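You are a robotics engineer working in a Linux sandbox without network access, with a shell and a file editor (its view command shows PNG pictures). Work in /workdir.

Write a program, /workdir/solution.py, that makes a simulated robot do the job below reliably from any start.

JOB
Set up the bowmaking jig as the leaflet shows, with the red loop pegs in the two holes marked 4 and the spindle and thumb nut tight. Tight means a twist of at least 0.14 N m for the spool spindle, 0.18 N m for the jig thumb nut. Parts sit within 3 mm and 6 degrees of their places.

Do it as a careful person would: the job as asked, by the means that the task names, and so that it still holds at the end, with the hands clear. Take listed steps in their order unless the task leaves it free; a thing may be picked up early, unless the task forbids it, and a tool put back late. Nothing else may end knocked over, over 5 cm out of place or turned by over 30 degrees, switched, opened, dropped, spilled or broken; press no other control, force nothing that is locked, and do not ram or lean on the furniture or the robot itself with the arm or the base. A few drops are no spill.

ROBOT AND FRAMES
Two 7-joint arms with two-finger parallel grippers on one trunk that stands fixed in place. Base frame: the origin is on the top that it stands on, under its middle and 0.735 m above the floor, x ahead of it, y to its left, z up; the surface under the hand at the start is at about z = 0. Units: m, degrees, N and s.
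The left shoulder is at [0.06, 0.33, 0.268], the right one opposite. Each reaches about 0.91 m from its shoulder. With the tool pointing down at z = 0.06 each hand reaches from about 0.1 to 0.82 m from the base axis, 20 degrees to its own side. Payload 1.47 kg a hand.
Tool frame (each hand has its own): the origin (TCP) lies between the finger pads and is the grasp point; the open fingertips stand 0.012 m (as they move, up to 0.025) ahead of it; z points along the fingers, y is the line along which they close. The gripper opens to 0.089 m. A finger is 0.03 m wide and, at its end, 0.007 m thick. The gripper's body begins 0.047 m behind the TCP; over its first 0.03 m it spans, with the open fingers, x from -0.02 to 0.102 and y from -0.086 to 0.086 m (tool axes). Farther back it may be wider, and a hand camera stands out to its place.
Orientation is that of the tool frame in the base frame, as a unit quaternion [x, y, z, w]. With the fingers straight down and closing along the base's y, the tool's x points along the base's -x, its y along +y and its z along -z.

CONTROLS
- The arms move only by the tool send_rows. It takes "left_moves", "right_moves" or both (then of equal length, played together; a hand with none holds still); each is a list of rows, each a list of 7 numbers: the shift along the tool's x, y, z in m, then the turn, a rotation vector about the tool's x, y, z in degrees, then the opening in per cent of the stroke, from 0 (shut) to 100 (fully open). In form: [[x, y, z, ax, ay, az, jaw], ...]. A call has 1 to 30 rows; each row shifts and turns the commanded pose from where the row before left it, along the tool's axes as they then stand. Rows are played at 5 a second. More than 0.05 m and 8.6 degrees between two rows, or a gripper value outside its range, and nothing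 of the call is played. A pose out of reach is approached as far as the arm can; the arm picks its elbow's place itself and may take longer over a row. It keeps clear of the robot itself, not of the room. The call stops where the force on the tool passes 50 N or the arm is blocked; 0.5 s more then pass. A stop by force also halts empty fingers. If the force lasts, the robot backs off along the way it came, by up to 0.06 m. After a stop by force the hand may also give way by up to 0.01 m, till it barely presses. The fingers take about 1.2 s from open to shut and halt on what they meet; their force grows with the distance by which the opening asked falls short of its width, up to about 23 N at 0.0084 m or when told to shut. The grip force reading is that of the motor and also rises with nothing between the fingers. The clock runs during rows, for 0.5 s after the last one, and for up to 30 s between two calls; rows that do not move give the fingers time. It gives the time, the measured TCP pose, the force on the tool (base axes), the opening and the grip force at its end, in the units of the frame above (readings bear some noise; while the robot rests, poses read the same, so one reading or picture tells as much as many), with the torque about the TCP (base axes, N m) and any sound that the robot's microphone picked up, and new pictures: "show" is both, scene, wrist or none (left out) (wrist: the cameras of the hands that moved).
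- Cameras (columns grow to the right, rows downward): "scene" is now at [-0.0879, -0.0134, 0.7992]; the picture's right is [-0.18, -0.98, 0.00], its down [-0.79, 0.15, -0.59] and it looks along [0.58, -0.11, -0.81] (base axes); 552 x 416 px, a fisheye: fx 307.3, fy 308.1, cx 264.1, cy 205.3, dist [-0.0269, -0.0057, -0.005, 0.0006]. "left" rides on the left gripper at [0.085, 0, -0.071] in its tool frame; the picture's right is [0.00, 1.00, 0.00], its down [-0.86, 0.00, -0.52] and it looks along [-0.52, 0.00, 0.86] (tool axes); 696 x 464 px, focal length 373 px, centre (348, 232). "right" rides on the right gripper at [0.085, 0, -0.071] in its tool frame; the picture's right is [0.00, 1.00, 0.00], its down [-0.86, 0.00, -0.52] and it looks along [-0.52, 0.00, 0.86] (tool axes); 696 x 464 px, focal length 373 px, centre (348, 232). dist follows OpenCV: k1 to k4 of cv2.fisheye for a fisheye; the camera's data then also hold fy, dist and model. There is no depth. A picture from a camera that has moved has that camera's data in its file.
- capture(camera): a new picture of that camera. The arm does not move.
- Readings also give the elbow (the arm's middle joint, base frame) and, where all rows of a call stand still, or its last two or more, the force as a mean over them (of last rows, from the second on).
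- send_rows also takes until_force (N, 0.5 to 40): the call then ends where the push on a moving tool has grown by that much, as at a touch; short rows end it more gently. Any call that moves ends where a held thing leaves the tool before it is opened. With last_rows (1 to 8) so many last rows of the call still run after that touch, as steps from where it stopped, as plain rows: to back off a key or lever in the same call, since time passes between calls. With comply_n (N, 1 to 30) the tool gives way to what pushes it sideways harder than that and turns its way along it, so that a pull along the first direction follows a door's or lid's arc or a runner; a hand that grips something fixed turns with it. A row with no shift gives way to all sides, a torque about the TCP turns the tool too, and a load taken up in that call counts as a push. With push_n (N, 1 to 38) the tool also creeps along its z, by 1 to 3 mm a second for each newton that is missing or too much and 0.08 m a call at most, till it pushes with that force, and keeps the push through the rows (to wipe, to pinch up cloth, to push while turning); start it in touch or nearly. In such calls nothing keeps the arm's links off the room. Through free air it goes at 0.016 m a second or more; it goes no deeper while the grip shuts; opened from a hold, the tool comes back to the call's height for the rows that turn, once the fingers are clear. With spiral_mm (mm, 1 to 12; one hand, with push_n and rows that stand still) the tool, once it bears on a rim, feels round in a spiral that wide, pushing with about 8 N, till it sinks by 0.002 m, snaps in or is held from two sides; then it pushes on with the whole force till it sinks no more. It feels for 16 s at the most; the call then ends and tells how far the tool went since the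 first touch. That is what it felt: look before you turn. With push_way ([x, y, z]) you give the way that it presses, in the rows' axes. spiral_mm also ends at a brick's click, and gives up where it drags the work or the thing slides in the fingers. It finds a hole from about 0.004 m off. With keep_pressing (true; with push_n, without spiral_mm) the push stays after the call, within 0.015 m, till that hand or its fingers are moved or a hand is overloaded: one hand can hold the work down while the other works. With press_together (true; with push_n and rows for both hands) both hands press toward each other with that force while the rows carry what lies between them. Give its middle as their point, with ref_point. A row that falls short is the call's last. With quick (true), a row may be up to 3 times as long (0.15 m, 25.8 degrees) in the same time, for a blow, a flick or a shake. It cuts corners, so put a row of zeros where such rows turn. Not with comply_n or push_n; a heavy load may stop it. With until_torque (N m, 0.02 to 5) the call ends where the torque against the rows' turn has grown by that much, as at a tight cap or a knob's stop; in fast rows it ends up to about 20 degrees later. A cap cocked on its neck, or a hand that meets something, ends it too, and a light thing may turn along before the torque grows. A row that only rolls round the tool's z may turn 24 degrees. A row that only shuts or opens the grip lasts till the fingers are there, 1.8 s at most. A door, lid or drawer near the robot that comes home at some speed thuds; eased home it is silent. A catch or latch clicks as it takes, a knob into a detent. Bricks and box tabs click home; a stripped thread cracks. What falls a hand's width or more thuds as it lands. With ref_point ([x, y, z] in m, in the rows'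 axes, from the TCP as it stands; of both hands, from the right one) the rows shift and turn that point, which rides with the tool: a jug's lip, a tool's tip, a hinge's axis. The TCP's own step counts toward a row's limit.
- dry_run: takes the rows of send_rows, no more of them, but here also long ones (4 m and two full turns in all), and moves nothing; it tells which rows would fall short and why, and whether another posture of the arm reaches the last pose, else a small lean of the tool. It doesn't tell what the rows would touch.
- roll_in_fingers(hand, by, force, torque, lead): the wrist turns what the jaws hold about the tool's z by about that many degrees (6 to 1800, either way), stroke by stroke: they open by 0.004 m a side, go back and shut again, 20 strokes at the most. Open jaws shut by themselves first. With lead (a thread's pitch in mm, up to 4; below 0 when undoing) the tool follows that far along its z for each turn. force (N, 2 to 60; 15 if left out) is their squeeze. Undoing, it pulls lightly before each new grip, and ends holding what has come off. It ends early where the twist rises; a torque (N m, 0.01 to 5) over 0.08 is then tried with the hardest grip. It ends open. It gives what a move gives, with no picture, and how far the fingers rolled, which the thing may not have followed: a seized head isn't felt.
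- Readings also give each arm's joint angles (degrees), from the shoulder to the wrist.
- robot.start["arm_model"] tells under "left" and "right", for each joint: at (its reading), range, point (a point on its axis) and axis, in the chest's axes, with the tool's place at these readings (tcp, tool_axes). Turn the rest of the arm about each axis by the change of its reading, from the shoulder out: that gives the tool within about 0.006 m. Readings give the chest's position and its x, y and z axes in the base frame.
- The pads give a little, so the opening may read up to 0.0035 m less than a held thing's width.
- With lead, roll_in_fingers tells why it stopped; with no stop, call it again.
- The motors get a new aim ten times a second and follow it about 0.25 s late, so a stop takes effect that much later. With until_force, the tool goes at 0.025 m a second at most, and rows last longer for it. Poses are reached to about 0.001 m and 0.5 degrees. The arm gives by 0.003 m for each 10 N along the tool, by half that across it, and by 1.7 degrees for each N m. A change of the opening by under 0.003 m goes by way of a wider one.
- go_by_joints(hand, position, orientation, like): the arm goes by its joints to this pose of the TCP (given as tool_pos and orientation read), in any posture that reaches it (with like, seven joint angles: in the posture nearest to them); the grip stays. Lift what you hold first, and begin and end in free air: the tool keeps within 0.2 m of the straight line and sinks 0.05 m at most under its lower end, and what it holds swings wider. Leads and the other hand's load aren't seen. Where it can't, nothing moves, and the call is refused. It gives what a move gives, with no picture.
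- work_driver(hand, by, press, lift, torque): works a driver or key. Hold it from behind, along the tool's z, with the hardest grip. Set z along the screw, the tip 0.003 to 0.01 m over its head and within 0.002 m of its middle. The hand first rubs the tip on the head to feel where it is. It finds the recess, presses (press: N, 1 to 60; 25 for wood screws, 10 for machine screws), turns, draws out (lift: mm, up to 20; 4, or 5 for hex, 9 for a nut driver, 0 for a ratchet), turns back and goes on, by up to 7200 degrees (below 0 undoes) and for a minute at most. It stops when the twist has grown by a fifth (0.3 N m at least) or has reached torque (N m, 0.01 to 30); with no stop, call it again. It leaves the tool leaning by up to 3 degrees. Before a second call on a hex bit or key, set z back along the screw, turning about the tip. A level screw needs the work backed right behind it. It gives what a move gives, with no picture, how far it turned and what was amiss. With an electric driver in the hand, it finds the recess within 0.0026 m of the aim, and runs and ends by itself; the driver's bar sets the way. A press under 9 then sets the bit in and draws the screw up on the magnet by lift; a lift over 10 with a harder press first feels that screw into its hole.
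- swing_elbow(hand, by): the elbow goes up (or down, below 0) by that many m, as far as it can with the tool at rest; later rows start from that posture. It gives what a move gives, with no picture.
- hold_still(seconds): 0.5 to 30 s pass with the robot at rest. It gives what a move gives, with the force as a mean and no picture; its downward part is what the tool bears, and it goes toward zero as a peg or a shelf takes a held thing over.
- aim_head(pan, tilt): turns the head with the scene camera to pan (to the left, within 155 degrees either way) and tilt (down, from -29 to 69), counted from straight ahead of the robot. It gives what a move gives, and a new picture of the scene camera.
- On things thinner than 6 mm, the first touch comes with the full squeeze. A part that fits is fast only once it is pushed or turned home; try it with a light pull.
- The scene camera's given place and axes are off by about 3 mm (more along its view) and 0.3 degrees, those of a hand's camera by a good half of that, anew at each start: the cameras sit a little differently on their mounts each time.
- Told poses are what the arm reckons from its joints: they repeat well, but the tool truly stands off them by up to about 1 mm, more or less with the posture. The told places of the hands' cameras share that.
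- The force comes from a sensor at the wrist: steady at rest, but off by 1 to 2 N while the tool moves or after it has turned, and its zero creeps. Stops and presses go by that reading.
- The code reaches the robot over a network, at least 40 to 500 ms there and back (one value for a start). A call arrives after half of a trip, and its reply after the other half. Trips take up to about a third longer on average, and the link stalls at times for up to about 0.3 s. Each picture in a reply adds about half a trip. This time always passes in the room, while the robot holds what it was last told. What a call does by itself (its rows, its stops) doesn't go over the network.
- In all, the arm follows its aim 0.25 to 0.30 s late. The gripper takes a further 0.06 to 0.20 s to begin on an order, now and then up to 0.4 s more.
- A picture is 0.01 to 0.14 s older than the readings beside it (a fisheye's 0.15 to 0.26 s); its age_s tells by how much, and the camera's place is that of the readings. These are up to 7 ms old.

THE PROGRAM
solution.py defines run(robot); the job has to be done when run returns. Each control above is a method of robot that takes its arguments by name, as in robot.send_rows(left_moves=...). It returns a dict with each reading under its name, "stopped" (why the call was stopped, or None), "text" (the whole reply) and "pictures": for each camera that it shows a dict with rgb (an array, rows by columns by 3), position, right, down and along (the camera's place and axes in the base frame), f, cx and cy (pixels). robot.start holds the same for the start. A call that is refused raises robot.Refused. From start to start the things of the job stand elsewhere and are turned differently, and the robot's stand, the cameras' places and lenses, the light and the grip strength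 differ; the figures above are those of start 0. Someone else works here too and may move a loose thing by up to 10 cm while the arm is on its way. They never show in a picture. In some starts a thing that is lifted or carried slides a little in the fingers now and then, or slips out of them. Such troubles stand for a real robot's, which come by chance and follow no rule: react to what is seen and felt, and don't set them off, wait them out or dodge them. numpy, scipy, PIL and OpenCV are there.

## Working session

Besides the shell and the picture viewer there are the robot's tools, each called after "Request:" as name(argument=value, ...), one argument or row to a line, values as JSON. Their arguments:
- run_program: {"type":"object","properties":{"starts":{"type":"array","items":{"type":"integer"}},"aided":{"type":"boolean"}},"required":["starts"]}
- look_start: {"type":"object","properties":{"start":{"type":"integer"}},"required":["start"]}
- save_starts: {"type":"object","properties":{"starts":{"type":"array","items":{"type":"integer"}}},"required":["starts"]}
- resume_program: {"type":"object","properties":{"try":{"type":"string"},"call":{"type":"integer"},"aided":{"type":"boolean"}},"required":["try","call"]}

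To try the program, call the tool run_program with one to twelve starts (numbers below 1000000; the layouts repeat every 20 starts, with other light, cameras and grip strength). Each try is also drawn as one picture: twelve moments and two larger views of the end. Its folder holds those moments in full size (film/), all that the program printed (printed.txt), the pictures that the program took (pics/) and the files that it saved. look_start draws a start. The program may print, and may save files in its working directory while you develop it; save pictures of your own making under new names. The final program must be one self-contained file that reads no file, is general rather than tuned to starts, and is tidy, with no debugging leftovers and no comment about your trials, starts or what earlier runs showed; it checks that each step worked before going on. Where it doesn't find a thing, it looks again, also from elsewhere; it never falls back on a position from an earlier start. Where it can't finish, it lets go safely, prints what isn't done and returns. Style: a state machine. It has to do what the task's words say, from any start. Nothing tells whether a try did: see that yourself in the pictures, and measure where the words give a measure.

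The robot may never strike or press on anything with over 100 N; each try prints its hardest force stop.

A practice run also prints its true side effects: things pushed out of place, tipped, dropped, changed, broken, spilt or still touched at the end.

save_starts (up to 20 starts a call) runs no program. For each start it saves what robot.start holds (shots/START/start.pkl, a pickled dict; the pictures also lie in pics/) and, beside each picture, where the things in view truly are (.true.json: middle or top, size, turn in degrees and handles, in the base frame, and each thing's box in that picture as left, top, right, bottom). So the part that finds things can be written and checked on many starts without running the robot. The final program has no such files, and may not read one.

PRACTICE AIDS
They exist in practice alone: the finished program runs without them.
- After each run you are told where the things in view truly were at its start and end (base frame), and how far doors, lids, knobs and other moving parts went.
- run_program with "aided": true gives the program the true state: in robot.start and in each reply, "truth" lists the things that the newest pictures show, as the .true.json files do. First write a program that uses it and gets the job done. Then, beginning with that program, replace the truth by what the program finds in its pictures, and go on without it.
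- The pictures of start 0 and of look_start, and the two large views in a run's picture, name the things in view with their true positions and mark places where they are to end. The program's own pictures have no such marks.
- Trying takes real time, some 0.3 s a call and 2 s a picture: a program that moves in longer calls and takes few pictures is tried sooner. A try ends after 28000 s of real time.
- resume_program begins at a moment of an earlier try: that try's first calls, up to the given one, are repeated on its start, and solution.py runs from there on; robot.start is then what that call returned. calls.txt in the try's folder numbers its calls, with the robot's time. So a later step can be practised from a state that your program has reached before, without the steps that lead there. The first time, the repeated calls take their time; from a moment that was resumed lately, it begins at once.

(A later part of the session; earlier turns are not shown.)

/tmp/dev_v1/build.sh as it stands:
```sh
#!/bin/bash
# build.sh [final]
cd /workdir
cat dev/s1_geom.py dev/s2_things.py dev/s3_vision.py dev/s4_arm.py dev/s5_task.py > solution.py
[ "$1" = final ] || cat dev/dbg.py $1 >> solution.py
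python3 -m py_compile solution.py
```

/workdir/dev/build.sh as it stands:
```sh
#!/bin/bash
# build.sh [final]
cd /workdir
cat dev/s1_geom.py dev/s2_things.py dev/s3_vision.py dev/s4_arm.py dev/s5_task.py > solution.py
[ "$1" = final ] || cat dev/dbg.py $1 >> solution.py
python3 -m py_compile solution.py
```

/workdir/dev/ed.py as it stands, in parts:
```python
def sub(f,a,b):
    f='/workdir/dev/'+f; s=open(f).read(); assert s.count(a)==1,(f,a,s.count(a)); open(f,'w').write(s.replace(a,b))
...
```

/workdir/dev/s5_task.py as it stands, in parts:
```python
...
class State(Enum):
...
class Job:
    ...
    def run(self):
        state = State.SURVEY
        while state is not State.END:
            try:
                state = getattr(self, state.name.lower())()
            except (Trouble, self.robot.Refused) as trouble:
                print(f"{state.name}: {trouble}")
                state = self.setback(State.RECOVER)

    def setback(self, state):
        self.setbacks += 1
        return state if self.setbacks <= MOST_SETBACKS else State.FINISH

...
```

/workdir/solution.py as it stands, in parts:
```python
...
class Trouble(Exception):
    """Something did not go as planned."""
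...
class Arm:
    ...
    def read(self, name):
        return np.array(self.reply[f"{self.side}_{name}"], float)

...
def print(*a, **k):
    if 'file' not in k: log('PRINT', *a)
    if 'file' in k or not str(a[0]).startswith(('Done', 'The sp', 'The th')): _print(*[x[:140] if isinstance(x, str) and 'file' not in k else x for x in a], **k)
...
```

```bash
cd /workdir; cat dev/s4_arm.py
```

```text
# ---------------------------------------------------------------- free space

TABLE_AREA = (-0.3, 0.9, -0.95, 0.8)
CELL = 0.001
WALL_HEIGHT = 0.6
BODY_HEIGHT = 0.2  # above this, the robot is left to keep clear of itself
ARM_BASES = np.array([[0.06, 0.33, BODY_HEIGHT], [0.06, -0.33, BODY_HEIGHT]])
ARM_BASE_RADIUS = 0.066
TRUNK_AREA = (-0.3, 0.06, -0.04, 0.04)
CLAMP_AREA = (0.0, 0.1, -0.03, 0.03)  # at the trunk's foot


def cells(points):
    return np.int32((points[..., :2] - [TABLE_AREA[0], TABLE_AREA[2]]) / CELL + 0.5)


def slab(pose, area, top):
    """The corners of an area of a frame, at a height in the base frame."""
    return to_outer(pose, np.array(list(product(area[:2], area[2:], [top - pose[2, 3]]))))


class Relief:
    """The height of whatever stands at each spot of the table."""

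    def __init__(self, blocks, margin, floor=0.0):
        heights = np.zeros(cells(np.array(TABLE_AREA[1::2])), np.float32)
        for block in sorted(blocks, key=lambda block: block[:, 2].max()):
            cv2.fillConvexPoly(heights, cv2.convexHull(cells(block)[:, ::-1].copy()), float(block[:, 2].max()))
        self.heights = np.maximum(floor, cv2.dilate(heights, np.ones((2 * round(margin / CELL) + 1,) * 2, np.uint8)))

    def at(self, points):
        index = np.clip(cells(points), 0, np.array(self.heights.shape) - 1)
        return self.heights[index[..., 0], index[..., 1]]

    def gap(self, pose, points):
        """How far these points of a frame stay above everything."""
        points = to_outer(pose, points)
        return (points[:, 2] - self.at(points)).min()

    def level_room(self, z):
        """For each cell, how far the ground stays at this height all round."""
        return CELL * cv2.distanceTransform(np.uint8(abs(self.heights - z) < 0.004), cv2.DIST_L2, 3)


class Bench:
    """What is known of the table: the board, the jig, the holders and the parts."""

    def __init__(self, jig):
        self.board = self.jig = jig
        self.loose = {step.part: [] for step in STEPS}
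        self.done = []
        _, back, right, left = BOARD_AREA
        self.body = [slab(np.eye(4), TRUNK_AREA, BODY_HEIGHT), *(circle(at, ARM_BASE_RADIUS)[0] for at in ARM_BASES)]
        self.room = [slab(jig, BOARD_AREA, BOARD_TOP), slab(jig, PIN_AREA, PIN_TOP), slab(np.eye(4), CLAMP_AREA, 0.03),
                     slab(jig, (-1, 1, -1, right - 0.07), 0.08), slab(jig, (-1, 1, left + 0.07, 1), 0.08),  # stock
                     slab(jig, (back, 1, -1, 1), WALL_HEIGHT), slab(jig, (-1, 1, left + 0.22, 1), WALL_HEIGHT)]
        for (x, near), (_, far) in HOLDER_HOLES.values():
            self.room.append(slab(jig, HOLDER_RIM * np.array([-1, 1, -1, 1]) + (x, x, near, far), HOLDER_TOP))
        for x in np.arange(*LEAFLET_AREA[:2], 0.002):
            berth = min(0.02, x + 0.003 - LEAFLET_AREA[0])
            self.room.append(slab(jig, (x, *LEAFLET_AREA[1:]), leaflet_height(np.array([x])) + berth))

    def relief(self, margin, parts=True, without=None):
        """The heights of all things but the loose part at the pose `without`."""
        blocks = [*self.room, slab(self.jig, JIG_AREA, JIG_TOP)]
        things = [(step.part, step.pose(self.jig)) for step in self.done]
        things += [(part, pose) for part, poses in self.loose.items() for pose in poses if pose is not without]
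        blocks += [rim for part, pose in things if parts for rim in part.rims(pose)]
        return Relief(blocks, margin, Relief(self.body, 0.0).heights)

    def pending(self, part):
        return [step for step in STEPS if step.part is part and step not in self.done]

    def search(self, part, pictures, expected=None):
        """Note and return where the pictures show parts of this kind that are not yet done with.

        With `expected`, only the surroundings of that pose are searched, and what is seen takes its place.
        """
        fixed, pending = self.relief(0.0, parts=False), self.pending(part)
        seated = [step.pose(self.jig) for step in self.done if step.part is part]

        def region(point):
            return (fixed.at(point) < min(JIG_TOP + 0.001, point[2] + 0.002) and point[0] > 0
                    and all(np.linalg.norm(point - part.middle(seat)) > 0.011 for seat in seated)
                    and (expected is None or np.linalg.norm((point - expected[:3, 3])[:2]) < 0.18))

        def possible(pose):
            depth = -fixed.gap(pose, np.linspace(0.004, part.length - 0.004, 13)[:, None] * UP)
            return region(part.middle(pose)) and depth < 0.008 + part.sunk * (tilt(pose) < 15)

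        def rested(pose):
            lift = fixed.at(part.middle(pose)) - part.lowest(pose)
            level = tilt(pose) < 1 or abs(tilt(pose) - part.lying) < 3
            return shifted(pose, UP * lift) if level and abs(lift) < 0.003 else pose

        self.forget(part, expected)
        hints = self.loose[part] + [step.pose(self.jig, step.seat + step.thread / 2) for step in pending]
        hints += [frame(to_outer(self.board, np.array([x, y, HOLDER_TOP - JIG_TOP - part.sunk])))
                  for x, y in HOLDER_HOLES.get(part, ())]
        hints += [] if expected is None else [expected]
        found = [(rested(pose), quality)
                 for pose, quality in find_parts(part, pictures, region, possible, len(pending) + 1, hints, seated)]
        sure, seen = ([pose for pose, quality in found if quality > least][:len(pending)] for least in (0.4, 0.25))
        self.note(part, sure + self.loose[part] + seen)
        return seen

    def note(self, part, poses):
        """Take these as the places of such parts, the likeliest first."""
        self.loose[part] = [pose for index, pose in enumerate(poses)
                            if all(np.linalg.norm(part.middle(pose) - part.middle(other)) > 0.014
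                                   for other in poses[:index])][:len(self.pending(part))]

    def forget(self, part, pose):
        self.loose[part] = [other for other in self.loose[part] if other is not pose]

    def free_spots(self):
        """Places on the board with room all round."""
        spots = grid(BOARD_AREA, 0.02, BOARD_TOP - JIG_TOP)
        spots = to_outer(self.board, spots[within(spots, BOARD_AREA, -0.055) & ~within(spots, PIN_AREA, 0.045)])
        return spots[self.relief(0.06).at(spots) < PIN_TOP + 0.001]


# ---------------------------------------------------------------- the arms

FLIGHT_HEIGHT = 0.22  # clears the dowels even where a move by joints sags
LEFT_ELBOW_LIMIT = 0.44  # keeps the left arm off the wall beside the table
TRAVEL_FORCE = 10  # counts as a touch; a turn of the wrist alone changes the reading by several N
JOINT_MARGINS = np.array([15, 25, 0, 2, 30, 10, 20])


class Trouble(Exception):
    """Something did not go as planned."""


class NoWay(Trouble):
    """The arm cannot get to where it should go."""


class Arm:
    """One arm with its gripper and camera."""

    def __init__(self, robot, side):
        self.robot, self.side, self.sign = robot, side, 1 if side == "left" else -1
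        self.reply = robot.start
        model = robot.start["arm_model"][side]
        self.pivots = np.array(model["point"]) + robot.start["chest position"]
        self.axes = unit(np.array(model["axis"]))
        self.model_angles, self.model_pose = np.array(model["at"]), self.pose
        self.limits = np.array(model["range"]).T + [JOINT_MARGINS, -JOINT_MARGINS]
        self.opening = STROKE  # as last ordered
        self.mount = np.eye(4)  # the correction of the camera's told place
        self.jig = None  # the jig's frame by this arm's own reckoning
        self.load = self.held = None  # the part in the fingers and its pose in the tool frame
        self.grip_width = 0.0  # its width between the pads

    def read(self, name):
        return np.array(self.reply[f"{self.side}_{name}"], float)

    @property
    def pose(self):
        return frame(self.read("tool_pos"), Rotation.from_quat(self.read("orientation")).as_matrix())

    @property
    def width(self):
        return float(self.read("gripper_width"))

    def polar(self, pose):
        """A tool pose as bearing and distance from the shoulder, height, and twist against the bearing."""
        away = pose[:3, 3] - self.pivots[0]
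        return np.array([heading(away), np.hypot(*away[:2]), pose[2, 3], wrap(tool_yaw(pose) - heading(away))])

    def effort(self, pose):
        """How awkward a tool pose is for this arm: far out, close in, twisted or crowded by the robot itself."""
        _, reach, _, twist = self.polar(pose)
        bulges = to_outer(pose, np.array([CAMERA[:3, 3], WRIST]))
        room = np.linalg.norm(bulges[:, None, :2] - [*ARM_BASES[:, :2], (0.0, 0.0)], axis=2)
        return 40 * abs(reach - 0.4) + (twist / 70) ** 2 + 120 * np.maximum(0, 0.22 - room).sum()

    def posture(self, goal):
        """Joint angles that reach the goal with the elbow up, clear of the wall and the trunk, or None."""
        def motions(free):
            turns = turn(self.axes * (np.insert(free, 2, 0.0) - self.model_angles)[:, None])
            chain = [np.eye(4)]
            for pivot, rotation in zip(self.pivots, turns):
                chain.append(chain[-1] @ frame(pivot - rotation @ pivot, rotation))
            return chain

        def miss(free):
            return step_between(goal, motions(free)[-1] @ self.model_pose) * [300, 300, 300, 1, 1, 1]

        wrist = to_outer(goal, WRIST)
        if wrist[0] < TRUNK_AREA[1] + 0.02 and self.sign * wrist[1] < 0:
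            return None
        bearing, _, _, twist = self.polar(goal)
        limits = np.delete(self.limits, 2, axis=1)
        guess = np.clip([-self.sign * bearing, -10, 130, 0, 65, self.sign * twist], *limits)
        solved = optimize.least_squares(miss, guess, bounds=limits, x_scale=30, max_nfev=25, gtol=1e-3)
        elbow = to_outer(motions(solved.x)[3], self.pivots[3])
        return np.insert(solved.x, 2, 0.0) if solved.cost < 0.02 and elbow[1] < LEFT_ELBOW_LIMIT else None

    def can_reach(self, *poses):
        return all(self.posture(pose) is not None for pose in poses)

    def rows(self, path, stride, degrees=8.0):
        rows, last = [], self.pose
        for goal in path:
            step = step_between(last, goal)
            count = int(max(np.linalg.norm(step[:3]) / stride, np.linalg.norm(step[3:]) / degrees)) + 1
            poses = [last @ from_step(step * i / count) for i in range(count + 1)]
            rows += [step_between(a, b).tolist() for a, b in zip(poses, poses[1:])]
            last = goal
        return [[*row, 100 * self.opening / STROKE] for row in rows]

    def send(self, rows, **options):
        """Play rows; tells whether they ended at a touch that was asked for."""
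        for first in range(0, len(rows), 30):
            self.reply = self.robot.send_rows(**{f"{self.side}_moves": rows[first:first + 30]}, **options)
            stopped = self.reply["stopped"]
            if self.load and (self.width < self.grip_width - 0.005 or "left the tool" in (stopped or "")):
                self.load = self.held = None
                raise Trouble("the part slipped out of the fingers")
            if stopped and "as was asked" not in stopped:
                raise Trouble(stopped)
            if stopped:
                return True
        return False

    def move(self, *path, stride=0.04, **options):
        touched = self.send(self.rows([*path, path[-1]], stride), **options)
        if not touched and distance(self.pose, path[-1]) > 0.005:
            raise Trouble(f"the {self.side} arm fell short")
        return touched

    def rise(self, z=FLIGHT_HEIGHT, stride=0.04):
        """Go straight up to this height, or as far as the arm can."""
        if self.pose[2, 3] < z - 0.005:
            self.send(self.rows([at_least(self.pose, z)], stride))

    def feel_to(self, goal, stride=0.004, force=4.0):
        """Go straight and slowly; tells whether something was touched on the way."""
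        return self.move(goal, stride=stride, until_force=force)

    def ease_down(self, depth, stride):
        """Go down by this much, or till something bears the load, and give way to what guides it sideways."""
        self.send(self.rows([shifted(self.pose, -UP * depth)], stride), until_force=5, comply_n=1)

    def settle(self, goal):
        """Work off the small error with which a move ends."""
        for _ in range(4):
            error = step_between(self.pose, goal)
            if np.linalg.norm(error[:3]) < 0.0003:
                return
            self.move(self.pose @ from_step(0.6 * error))

    def set_opening(self, opening):
        opening = float(np.clip(opening, 0.0, STROKE))
        if opening != self.opening:
            self.opening = opening
            self.send(self.rows([self.pose], 1.0))

    def let_go(self):
        self.load = self.held = None
        self.set_opening(self.width + 0.012)

    def release(self):
        """Lower what is held till it rests, let go and draw the hand up."""
        if self.load:
            self.feel_to(shifted(self.pose, -UP * self.pose[2, 3]), stride=0.003)
        self.let_go()
        self.rise(stride=0.02)

    def roll(self, degrees, torque):
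        """Screw on what is between the fingers; returns how far they rolled and why they stopped, if they did."""
        self.reply = self.robot.roll_in_fingers(hand=self.side, by=degrees, lead=THREAD_PITCH_MM, torque=torque)
        self.opening = self.width
        reason = self.reply["text"].partition("stopped:")[2].partition("\n")[0]
        return float(self.reply.get("fingers rolled", 0.0)), reason

    def objection(self, *path):
        """Why the robot would not get along this path, or None."""
        text = self.robot.dry_run(**{f"{self.side}_moves": self.rows(path, 2.0, 170.0)})["text"]
        return text if "fall short" in text else None

    def route(self, goal, height, turning=(0.0, 1.0)):
        """Poses from above here to above the goal, curving round the shoulder without winding up the wrist.

        The tool turns between the two shares of the way that `turning` gives.
        """
        start, goal = at_least(self.pose, height), at_least(goal, height)
        a, b = self.polar(start), self.polar(goal)
        wrist = self.sign * self.read("joint angles")[6]
        a[3] = wrist + wrap(a[3] - wrist)
        degrees = max(abs(b[3] - a[3] + b[0] - a[0]), angle_between(start[:3, 2], goal[:3, 2]))
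        path = []
        for share in np.linspace(0, 1, int(max(distance(start, goal) / 0.022, degrees / 7 / np.ptp(turning))) + 2):
            turned = np.interp(share, turning, (0, 1))
            bearing, reach, z, twist = a + (b - a) * [share, share, share, turned]
            fingers = start[:3, 2] + turned * (goal[:3, 2] - start[:3, 2])
            position = self.pivots[0] * [1, 1, 0] + reach * direction(bearing) + z * UP
            path.append(frame(position, swing(-UP, fingers) @ tool_rotation(bearing + twist)))
        return path

    def way(self, goal, relief, onward):
        """A route to the goal, as low as clears everything, that the arm can follow there and on to `onward`."""
        points, reason = hand_points(round(self.width, 3)), "no way across is clear"
        if self.load:
            points = np.vstack([points, *self.load.rims(self.held)])
        for turning in ((0.0, 1.0), (0.5, 1.0), (0.0, 0.5)):
            paths = (self.route(goal, height, turning) for height in np.arange(0.05, 0.35, 0.01))
            if path := next((p for p in paths if all(relief.gap(pose, points) > 0.012 for pose in p)), None):
                if not (reason := self.objection(*path[:-1:len(path) // 12 + 1], path[-1], goal, *onward)):
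                    return path
        raise NoWay(reason)

    def travel(self, goal, relief, *onward):
        """Go up, across and down to the goal, and back off from anything that is touched on the way."""
        path = self.way(goal, relief, onward)
        if distance(self.pose, path[0]) > 0.001:
            self.move(path[0])
        if self.move(*path[1:], until_force=TRAVEL_FORCE):
            reached = np.argmin([distance(self.pose, pose) for pose in path])
            self.move(path[max(0, reached - 1)])
            self.rise()
            raise Trouble("something is in the way across")
        if distance(path[-1], goal) > 0.001 and self.feel_to(goal, stride=0.01):
            raise Trouble("something is in the way down")

    def carry(self, goal, relief, *onward):
        """Travel with the load. It stays low, so as not to fall far, unless the robot itself bars all low ways."""
        try:
            self.travel(goal, relief, *onward)
        except NoWay:
            with suppress(NoWay):
                self.fly(goal, FLIGHT_HEIGHT + self.load.grip)
            self.travel(goal, relief, *onward)

    def fly(self, goal, height=FLIGHT_HEIGHT):
        """Go to above the goal by the joints, at this height at least; this also brings the elbow back up."""
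        self.rise(height)
        path = self.route(goal, height)
        halfway = path[len(path) // 2]
        far = abs(self.polar(goal)[0] - self.polar(self.pose)[0]) > 70 and self.can_reach(halfway)
        for pose in (halfway, path[-1]) if far else path[-1:]:
            angles = self.posture(pose)
            if angles is None:
                raise NoWay(f"the {self.side} arm has no posture for this pose")
            try:
                self.reply = self.robot.go_by_joints(hand=self.side, position=pose[:3, 3].tolist(),
                                                     orientation=Rotation.from_matrix(pose[:3, :3]).as_quat().tolist(),
                                                     like=angles.tolist())
            except self.robot.Refused as refusal:
                raise NoWay(refusal) from None
            if self.reply["stopped"]:
                raise Trouble(self.reply["stopped"])

    def park(self):
        goal = frame([0.42, 0.37, 0.32], tool_rotation(0)) if self.side == "left" else \
            frame([0.2, -0.68, 0.32], tool_rotation(-70))
        if distance(self.pose, goal) > 0.01:
            self.fly(goal)

    def look(self, board=None):
        """A picture taken at rest; with the board's frame, its colours are measured too."""
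        self.reply = self.robot.hold_still(seconds=0.5)
        picture = Picture(self.robot.capture(camera=self.side)["pictures"][self.side], self.mount, self.width)
        if board is not None:
            picture.balance(board)
        return picture
```

```bash
cd /workdir; cat dev/s3_vision.py
```

```text
# ---------------------------------------------------------------- pictures

TONES = np.array([[0.59, 0.31, -0.79], [0.83, -1.38, 0.55], [0.33, 0.34, 0.33]])  # from log RGB
TONE_SOFTNESS = np.float32([0.1, 0.05, 0.4])
WOOD_RGB = (155.0, 130.0, 98.0)


def sample(image, pixels):
    rows = np.clip(pixels, -9, 9999).astype(np.float32).reshape(-1, pixels.shape[-2] if pixels.ndim > 2 else 1, 2)
    return cv2.remap(image, rows, None, cv2.INTER_LINEAR).reshape(pixels.shape[:-1] + image.shape[2:])


def crop(image, corner, shape):
    shift = np.float32([[1, 0, -corner[0]], [0, 1, -corner[1]]])
    return cv2.warpAffine(image, shift, tuple(map(int, shape[::-1])), flags=cv2.INTER_NEAREST)


class Picture:
    """One view of a hand's camera. `mount` corrects the camera's told place."""

    def __init__(self, data, mount, opening):
        self.rgb = cv2.GaussianBlur(data["rgb"].astype(np.float32), (0, 0), 0.7)
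        self.told = frame(data["position"], np.column_stack([data["right"], data["down"], data["along"]]))
        self.mount = mount
        self.focal, self.centre = data["f"], np.array([data["cx"], data["cy"]]) - 0.5
        self.tones = self.leaflet = None
        self.likenesses = {}
        clear = np.ones(self.rgb.shape[:2], np.float32)
        for block in finger_blocks(opening):
            corners = to_outer(self.told @ np.linalg.inv(CAMERA), np.array(list(product(*block))))
            cv2.fillConvexPoly(clear, cv2.convexHull(np.int32(self.project(corners))), 0)
        self.clear = cv2.erode(clear, np.ones((7, 7), np.uint8))

    @property
    def camera(self):
        return self.told @ self.mount

    @property
    def eye(self):
        return self.camera[:3, 3]

    def project(self, points):
        seen = to_inner(self.camera, points)
        return self.centre + self.focal * seen[..., :2] / np.maximum(seen[..., 2:], 1e-3)

    def on_level(self, pixels, z):
        """The points at height z that these pixels show."""
        rays = np.insert((pixels - self.centre) / self.focal, 2, 1.0, axis=-1) @ self.camera[:3, :3].T
        return self.eye + rays * (z - self.eye[2]) / np.minimum(rays[..., 2:], -1e-3)

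    def shows(self, points):
        return sample(self.clear, self.project(points)) > 0.99

    def lightness(self, points):
        return np.log(sample(self.rgb[..., 0], self.project(points)) + 12)

    def balance(self, board):
        """Measure the colours against the board's wood, and mask out the leaflet with its drawn parts."""
        tones = np.log(self.rgb + 6) @ TONES.T
        bare = grid(BOARD_AREA, 0.01, BOARD_TOP - JIG_TOP)
        bare = to_outer(board, bare[~within(bare, LEAFLET_AREA, 0.01) & ~within(bare, JIG_AREA, 0.01)])
        bare = bare[self.shows(bare)]
        wood = np.median(sample(tones, self.project(bare)), axis=0) if len(bare) > 30 else TONES @ np.log(WOOD_RGB)
        self.tones = np.float32(tones - wood)
        pixels = np.dstack(np.meshgrid(*map(np.arange, self.clear.shape[::-1])))
        eye, ground = to_inner(board, self.eye), to_inner(board, self.on_level(pixels, BOARD_TOP))
        eye_gap, ground_gap = (p[..., 2] + JIG_TOP - leaflet_height(p) for p in (eye, ground))
        share = eye_gap / np.maximum(eye_gap - ground_gap, 1e-6)
        self.leaflet = (share < 1) & within(eye + share[..., None] * (ground - eye), LEAFLET_AREA, -0.005)

    def likeness(self, part):
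        """For each pixel, how well it has the part's colour, from 0 to 1."""
        if part not in self.likenesses:
            low, high = np.float32(part.colour).T
            margins = np.minimum(self.tones - low, high - self.tones) / TONE_SOFTNESS
            self.likenesses[part] = np.clip(0.5 + margins, 0, 1).prod(2) * self.clear * ~self.leaflet
        return self.likenesses[part]


def leaflet_height(points):
    return BOARD_TOP + LEAFLET_SLOPE * (points[..., 0] - LEAFLET_AREA[0])


# ---------------------------------------------------------------- fitting outlines to edges


def nearest_edges(picture, points, tangents, reach):
    """For outline points: how many pixels off an edge lies, how clear it is (NaN if hidden), and pixels per m."""
    pixels = picture.project(points)
    along = unit(picture.project(points + 1e-4 * tangents) - pixels)
    normals = np.column_stack([along[:, 1], -along[:, 0]])
    offsets = np.arange(-int(4 * reach) - 2, int(4 * reach) + 3) / 2
    lines = pixels[:, None] + normals[:, None] * offsets[:, None]
    colours = sample(picture.rgb, lines) + 12
    change = np.gradient(colours, 0.5, axis=1)
    shading = (change * unit(colours)).sum(2, keepdims=True) * unit(colours)
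    strength = np.linalg.norm(shading + 3 * (change - shading), axis=2)
    level = ndimage.uniform_filter1d(colours.mean(2), 9, axis=1)
    peaks = (strength >= np.roll(strength, 1, 1)) & (strength > np.roll(strength, -1, 1))
    peaks[:, [0, -1]] = False
    merit = peaks * strength / (strength + 0.15 * level) * np.exp(-0.5 * (offsets / reach) ** 2)
    best, row = np.clip(merit.argmax(1), 1, len(offsets) - 2), np.arange(len(points))
    before, here, after = (strength[row, best + k] for k in (-1, 0, 1))
    misses = offsets[best] + 0.25 * np.clip((after - before) / np.maximum(2 * here - before - after, 1e-6), -1, 1)
    clarity = np.where(sample(picture.clear, lines).min(1) > 0.99, merit[row, best], np.nan)
    seen = to_inner(picture.camera, points)
    slopes = np.column_stack([normals, -(normals * seen[:, :2]).sum(1) / seen[:, 2]]) * picture.focal / seen[:, 2:]
    return misses, clarity, slopes @ picture.camera[:3, :3].T


def fit_outline(pictures, pose, outline, spread, reach, mount_spread=np.zeros(6)):
    """Move `pose` till its outline lies on the pictures' edges; returns it and how well it does, from 0 to 1.

    `spread` is how far it may be off along and about its own axes, `reach` how many pixels to search.
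    With `mount_spread`, the pictures' common camera mount is corrected as well.
    """
    spreads = np.concatenate([spread, mount_spread])
    state, start, mount = np.zeros(12), pose, pictures[0].mount
    for width in [*np.geomspace(reach, 1.0, 10), 1.0, 1.0, 1.0]:
        measured = []
        for picture in pictures:
            points, tangents = outline(pose, picture.eye)
            misses, clarity, slopes = nearest_edges(picture, points, tangents, width)
            of_pose = np.array([slopes, np.radians(np.cross(points - pose[:3, 3], slopes))]) @ start[:3, :3]
            of_mount = np.array([slopes, np.radians(np.cross(points - picture.eye, slopes))]) @ picture.camera[:3, :3]
            measured.append((misses, clarity, np.hstack([*of_pose, *-of_mount]) * spreads))
        misses, clarity, slopes = map(np.concatenate, zip(*measured))
        if np.isfinite(clarity).sum() < 12:
            return start, 0.0
        step = np.zeros(12)
        for _ in range(4):
            weights = np.nan_to_num(clarity) / (width * (1 + (2 * (misses - slopes @ step) / width) ** 2)) ** 2
            step = np.linalg.solve(slopes.T * weights @ slopes + np.eye(12), slopes.T * weights @ misses - state)
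        state += step
        pose = start @ from_step((state * spreads)[:6])
        if mount_spread.any():
            for picture in pictures:
                picture.mount = mount @ from_step((state * spreads)[6:])
    return pose, float(np.nanmean(clarity))


# ---------------------------------------------------------------- seeing the jig


def dark_spots(picture):
    """Places at the height of the jig's top that look like its holes."""
    points = picture.on_level(picture.centre, JIG_TOP) + grid((-0.36, 0.36, -0.36, 0.36), 0.0015)
    light = picture.lightness(points)
    ring = cv2.circle(np.zeros((13, 13), np.uint8), (6, 6), 5, 1)
    depth = ndimage.percentile_filter(light, 25, footprint=ring) - cv2.GaussianBlur(light, (0, 0), 1.3)
    depth = cv2.GaussianBlur(depth * picture.shows(points), (0, 0), 0.8)
    return points[(depth > 0.3) & (depth == ndimage.maximum_filter(depth, 7))]


def holes_matched(jig, spots, tolerance):
    """How many of the jig's holes fall on these spots."""
    gaps = np.linalg.norm(to_outer(jig, JIG_HOLES * [1, 1, 0])[:, None] - spots, axis=2).min(1)
    return np.sum(np.maximum(0, 1 - (gaps / tolerance) ** 2))


def find_jig(pictures):
    """The jig's frame from its pattern of holes and the side on which its numerals stand, or None."""
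    def matches(picture):
        spots = dark_spots(picture)
        for (a, b), apart in product(combinations(spots, 2), (4 * INCH, 6 * INCH)):
            if abs(np.linalg.norm(b - a) - apart) < 0.004:
                jig = frame((a + b) / 2, turn(UP * (heading(b - a) - 90)))
                yield holes_matched(jig, spots, 0.005), picture, jig

    def lettering(pose):
        points = to_outer(pose, grid(NUMERALS_AREA, 0.001))
        light = view.lightness(points)
        steps = np.abs(light[:, 2:] - light[:, :-2])[view.shows(points)[:, 1:-1]]
        return np.minimum(steps, 0.3).mean() if steps.size else 0.0

    count, view, found = max((m for p in pictures for m in matches(p)), key=lambda m: m[0], default=(0, None, None))
    return max((found, found @ from_step([0, 0, 0, 0, 0, 180])), key=lettering) if count > 4.7 else None


def fit_jig(pictures, jig, covered, spread, reach, mount_spread=np.zeros(6)):
    """Fit the rims of the jig's holes, but for those at the spots `covered`."""
    rims = [circle([x, y, 0.0], radius) for x, y, radius in JIG_HOLES if (x, y) not in covered]
    points, tangents = map(np.vstack, zip(*rims))
    return fit_outline(pictures, jig, lambda pose, eye: (to_outer(pose, points), tangents @ pose[:3, :3].T),
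                       spread, reach, mount_spread)


def jig_offset(picture, jig):
    """How far beside its expected place the picture shows the jig's holes."""
    spots, shifts = dark_spots(picture), grid((-0.012, 0.0121, -0.012, 0.0121), 0.001).reshape(-1, 3)
    return max(shifts, key=lambda shift: holes_matched(shifted(jig, shift), spots, 0.004)) if len(spots) else 0 * UP


def fit_jig_and_mount(pictures, jig, covered):
    """Fit the jig to views from all round, and correct their camera's mount; the worst view gives the clarity."""
    offsets = np.array([jig_offset(picture, jig) for picture in pictures])
    error = np.mean([(offsets.mean(0) - offset) @ p.camera[:3, :3] for offset, p in zip(offsets, pictures)], axis=0)
    for picture in pictures:
        picture.mount = picture.mount @ frame(error)
    jig, _ = fit_jig(pictures, shifted(jig, offsets.mean(0)), covered, [0.003, 0.003, 0.0005, 0.1, 0.1, 1.5], 5,
                     np.array([0.002, 0.002, 0.003, 0.2, 0.2, 0.2]))
    return jig, min(fit_jig([picture], jig, covered, np.zeros(6), 1.0)[1] for picture in pictures)


# ---------------------------------------------------------------- seeing parts

FREE_SPREAD = (0.004, 0.004, 0.004, 10, 10, 0)


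def buried(part, pose):
    """How much of the foot end of an upright dowel or peg is hidden in a hole."""
    hidden = part.sunk + 0.002
    return hidden if part.sunk and tilt(pose) < 15 and pose[2, 3] < HOLDER_TOP - 0.002 else 0.0


def pierced(part, points, rays):
    """Whether lines through these points, in the part's frame, pass through the part."""
    hit = np.zeros(len(points), bool)
    closest = -(points[:, :2] * rays[:, :2]).sum(1) / ((rays[:, :2] ** 2).sum(1) + 1e-12)
    for low, high, radius in part.barrels:
        ends = (np.array([[low], [high]]) - points[:, 2]) / (rays[:, 2] + 1e-12)
        way = np.clip(closest, ends.min(0), ends.max(0))
        hit |= np.linalg.norm(points[:, :2] + way[:, None] * rays[:, :2], axis=1) < radius
    return hit


def part_outline(part, pose, eye, hidden):
    """Points and tangents of the part's silhouette and, for a ring, of the face that it shows."""
    eye, pieces = to_inner(pose, eye), []
    for low, high, radius in part.barrels:
        aside = np.degrees(np.arccos(min(1.0, radius / (np.hypot(*eye[:2]) + 1e-9))))
        heights = np.arange(low + 0.001, high, 0.002)[:, None] * UP
        pieces += [(heights + radius * direction(heading(eye) + side * aside), 0 * heights + UP) for side in (1, -1)]
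        pieces += [circle(UP * z, radius) for z in (low, high)]
    points, tangents = map(np.vstack, zip(*pieces))
    rays = unit(points - eye)
    across = 0.00015 * unit(np.cross(tangents, rays))
    shown = (pierced(part, points + across, rays) != pierced(part, points - across, rays)) & (points[:, 2] >= hidden)
    face = []
    if part.bore and not 0 < eye[2] < part.length:
        z = part.length * (eye[2] > 0)
        face = [circle(UP * z, part.radius), circle(UP * z, part.bore, 0.001)]
        shown &= points[:, 2] != z
    points, tangents = map(np.vstack, zip((points[shown], tangents[shown]), *face))
    return to_outer(pose, points), tangents @ pose[:3, :3].T


def silhouette(part, pose, picture):
    """The top left pixel of a window round the part, and in it masks of its colour and of its surroundings."""
    rims = [np.clip(picture.project(rim), -300, 1000) for rim in part.rims(pose, buried(part, pose))[:part.coloured]]
    corner = np.int32(np.vstack(rims).min(0)) - 8
    mask = np.zeros(np.int32(np.vstack(rims).max(0) - corner + 9)[::-1], np.uint8)
    for rim in rims:
        cv2.fillConvexPoly(mask, cv2.convexHull(np.int32((rim - corner) * 16)), 1, shift=4)
    away = cv2.distanceTransform(1 - mask, cv2.DIST_L2, 3)
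    return corner, np.float32(cv2.erode(mask, np.ones((3, 3)))), np.float32((away > 1.5) & (away < 7))


def colour_match(part, pose, pictures):
    """How much more the part's colour shows inside its silhouette than round it, in the pictures that show it."""
    scores = []
    for picture in pictures:
        corner, inside, around = silhouette(part, pose, picture)
        clear, like = (crop(image, corner, inside.shape) for image in (picture.clear, picture.likeness(part)))
        if (inside * clear).sum() > 0.6 * inside.sum() + 5:
            scores.append(np.average(like, weights=inside * clear) - np.average(like, weights=around * clear + 1e-9))
    return max(0.0, np.mean(scores)) if scores else 0.0


def fit_part(part, pose, pictures, spread, reach=0.003):
    """Fit the part's outline, turning it about its middle; returns its pose and how clear its edges are."""
    to_foot, hidden = frame(-UP * part.length / 2), buried(part, pose)
    scale = max(picture.focal / np.linalg.norm(picture.eye - part.middle(pose)) for picture in pictures)
    middle, clarity = fit_outline(pictures, frame(part.middle(pose), pose[:3, :3]),
                                  lambda at, eye: part_outline(part, at @ to_foot, eye, hidden),
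                                  spread, np.clip(reach * scale, 3, 12))
    return middle @ to_foot, clarity


def best_fit(part, poses, pictures, spread, reach=0.003):
    """Fit the part from each of these poses; returns the result that edges and colour bear out best."""
    fits = [fit_part(part, pose, pictures, spread, reach) for pose in poses]
    return max(((pose, clarity * colour_match(part, pose, pictures) ** 0.5) for pose, clarity in fits),
               key=lambda fit: fit[1])


def resting_attitudes(part):
    """How the part may rest: upright, lying or propped up; each as the height of its middle and its rotations."""
    yield (HOLDER_TOP - part.sunk if part.sunk else BOARD_TOP) + part.length / 2, [np.eye(3)]
    yaws = range(0, 180 if part.reversible else 360, 30 if part.bore else 10)
    for slant in (0,) if part.bore else (0, -22, 22):
        rotations = [turn(UP * yaw) @ turn([0, part.lying + slant, 0]) for yaw in yaws]
        yield BOARD_TOP - part.lowest(part.placed(np.zeros(3), rotations[0])), rotations


def best_shift(part, pose, picture, reach):
    """Slide the part at its height to where its silhouette best covers its colour; returns the score and the pose."""
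    corner, inside, around = silhouette(part, pose, picture)
    scene = crop(picture.likeness(part), corner - reach, np.add(inside.shape, 2 * reach))
    scores = cv2.matchTemplate(scene, inside / (inside.sum() + 1) - around / (around.sum() + 1), cv2.TM_CCORR)
    _, score, _, shift = cv2.minMaxLoc(scores)
    middle = part.middle(pose)
    return score, part.placed(picture.on_level(picture.project(middle) + shift - reach, middle[2]), pose[:3, :3])


def guesses(part, picture, region):
    """Rough poses of the part at the patches of its colour in one picture."""
    scale = picture.focal / np.linalg.norm(picture.on_level(picture.centre, BOARD_TOP) - picture.eye)
    like, size = picture.likeness(part), max(2.0, part.radius * scale)
    patches = cv2.GaussianBlur(like, (0, 0), size / 2) - 0.8 * cv2.blur(like, (int(6 * size),) * 2)
    reach = int(max(size, part.length * scale / 2))
    peaks = np.argwhere((patches > 0.12) & (patches == ndimage.maximum_filter(patches, reach)))
    pixels = [peak[::-1] for peak in sorted(peaks, key=lambda peak: -patches[tuple(peak)])]
    for pixel in [pixel for pixel in pixels if region(picture.on_level(pixel, HOLDER_TOP + part.length / 3))
                  or region(picture.on_level(pixel, BOARD_TOP))][:10]:
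        for z, rotations in resting_attitudes(part):
            poses = [part.placed(picture.on_level(pixel, z), rotation) for rotation in rotations]
            _, pose = max((best_shift(part, pose, picture, reach) for pose in poses), key=lambda shift: shift[0])
            score, pose = best_shift(part, pose, picture, 10)
            if score > 0.2:
                yield pose


def agree_on_height(part, pose, picture, pictures):
    """Move a guess along its line of sight to where the other pictures show the part too."""
    middle = part.middle(pose)
    lifts = np.arange(-0.012, 0.036, 0.003) if sum(p.shows(middle) for p in pictures) > 1 else [0.0]
    poses = [part.placed(picture.on_level(picture.project(middle), middle[2] + z), pose[:3, :3]) for z in lifts]
    scores = [colour_match(part, pose, pictures) - 2 * abs(z) for pose, z in zip(poses, lifts)]
    return max(scores), poses[np.argmax(scores)]


def refine(part, pose, pictures):
    """Settle a guess: try it tilted or slid along its axis too, and level it if it nearly stands or lies flat."""
    if part.bore:
        starts = [part.placed(part.middle(pose), turn(35 * direction(yaw))) for yaw in range(0, 360, 60)]
    else:
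        pose, _ = fit_part(part, pose, pictures, FREE_SPREAD)
        starts = [pose @ frame(UP * slide) for slide in (-0.018, -0.009, 0.009, 0.018) if not buried(part, pose)]
    pose, quality = best_fit(part, [pose, *starts], pictures, FREE_SPREAD)
    if part.reversible and tilt(pose) > 90:
        pose = part.reversed(pose)
    for rest in (0.0, part.lying):
        if abs(tilt(pose) - rest) < 7:
            level = part.placed(part.middle(pose), turn(UP * heading(pose[:3, 2])) @ turn([0, rest, 0]))
            level, fit = best_fit(part, [level], pictures, [0.002, 0.002, 0.002, 2 if rest else 0, 0, 0])
            if fit > 0.85 * quality:
                return level, fit
    return pose, quality


def explained(part, pose, others, pictures):
    """Whether all that the pictures show at this pose is already accounted for by the other poses."""
    for picture in pictures if others else ():
        corner, inside, _ = silhouette(part, pose, picture)
        rest = seen = inside * crop(picture.likeness(part), corner, inside.shape)
        for other in others:
            start, covered, _ = silhouette(part, other, picture)
            rest = rest * (1 - crop(cv2.dilate(covered, np.ones((5, 5))), corner - start, inside.shape))
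        if rest.sum() > 0.5 * max(seen.sum(), 0.5 * inside.sum()):
            return False
    return bool(others)


def find_parts(part, pictures, region, possible, count, hints, known):
    """Up to `count` such parts that the pictures show besides the `known` ones, as (pose, quality), the best first."""
    rough = [agree_on_height(part, pose, picture, pictures)
             for picture in pictures for pose in guesses(part, picture, region)]
    rough += [(colour_match(part, pose, pictures), pose) for pose in hints]
    rough = [pose for score, pose in sorted(rough, key=lambda r: -r[0])
             if score > 0.15 and possible(pose) and not explained(part, pose, known, pictures)]
    fits = [best_fit(part, [pose], pictures, FREE_SPREAD) for pose in rough[:4 + 4 * count]]
    found = []
    for pose, _ in sorted(fits, key=lambda fit: -fit[1]):
        others = known + [other for other, _ in found]
        if len(found) < count and not explained(part, pose, others, pictures):
            pose, quality = refine(part, pose, pictures)
            if possible(pose) and not explained(part, pose, others, pictures):
                found.append((pose, quality))
    return sorted(found, key=lambda fit: -fit[1])
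```

```bash
cd /workdir/dev; sed -n 264,280p s5_task.py; cat ed.py; python3 - <<'E'
from ed import *
sub(A, '''class Arm:
    """One arm''', '''class Slip(Trouble):
    """The held part has fallen out of the fingers."""


class Arm:
    """One arm''')
sub(A, 'raise Trouble("the part slipped out of the fingers")', 'raise Slip("the part slipped out of the fingers")')
sub(K, '''                print(f"{state.name}: {trouble}")
                state = self.setback(State.RECOVER)''', '''                print(f"{state.name}: {trouble}")
                if isinstance(trouble, Slip):
                    self.top = None
                state = self.setback(State.RECOVER)''')
E
cd ..; dev/build.sh final; wc -l solution.py; awk 'length>120' solution.py | wc -l
python3 - <<'E'
import ast,re,collections
src=open('/workdir/solution.py').read()
t=ast.parse(src)
names=collections.Counter(re.findall(r'[A-Za-z_][A-Za-z_0-9]*',src))
defs=[]
for n in ast.walk(t):
    if isinstance(n,(ast.FunctionDef,ast.ClassDef)): defs.append(n.name)
    if isinstance(n,ast.Assign):
        for x in ast.walk(n):
            if isinstance(x,ast.Name) and isinstance(x.ctx,ast.Store): defs.append(x.id)
            if isinstance(x,ast.Attribute) and isinstance(x.ctx,ast.Store): defs.append(x.attr)
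    if isinstance(n,(ast.Import,ast.ImportFrom)):
        defs+= [a.asname or a.name for a in n.names]
print(sorted({d for d in defs if names[d]<2}))
E
grep -n -i -E "open\(|truth|debug|dbg|trial|start [0-9]|run [0-9]|TODO" solution.py
```

```text
# ---------------------------------------------------------------- the job

SURVEY_SPOTS = ((0.56, 0.27), (0.45, 0.29), (0.28, 0.27), (0.36, 0.08))  # for the left hand; mirrored for the right
PROBE_OFFSET = 0.01  # how far beside its hole a part first touches down
TRIES_PER_MEASUREMENT = 4
MOST_MISSES = 24  # with one grip
MOST_GRASPS = 30  # that are tried for a way there, with one arm
MOST_SETBACKS = 12  # in one step


class State(Enum):
    SURVEY = auto()
    CALIBRATE = auto()
    TAKE_STOCK = auto()
    CHOOSE = auto()
    LOCATE = auto()
def sub(f,a,b):
    f='/workdir/dev/'+f; s=open(f).read(); assert s.count(a)==1,(f,a,s.count(a)); open(f,'w').write(s.replace(a,b))
def between(f,a,b,new):
    f='/workdir/dev/'+f; s=open(f).read(); assert s.count(a)==1,(f,a,s.count(a)); i=s.index(a); j=s.index(b,i) if b else len(s); open(f,'w').write(s[:i]+new+s[j:])
G,T,V,A,K='s1_geom.py','s2_things.py','s3_vision.py','s4_arm.py','s5_task.py'
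1749 solution.py
0
['approach', 'calibrate', 'check', 'choose', 'engage', 'finish', 'inspect', 'locate', 'measure', 'nudge', 'pick', 'recover', 'screw', 'set_down', 'take_stock', 'tighten']
```

```bash
cd /workdir; cp solution.py dev/final_v2.py; md5sum solution.py
```

```text
396355027ce6b5edb17803fc9e4576be  solution.py
```

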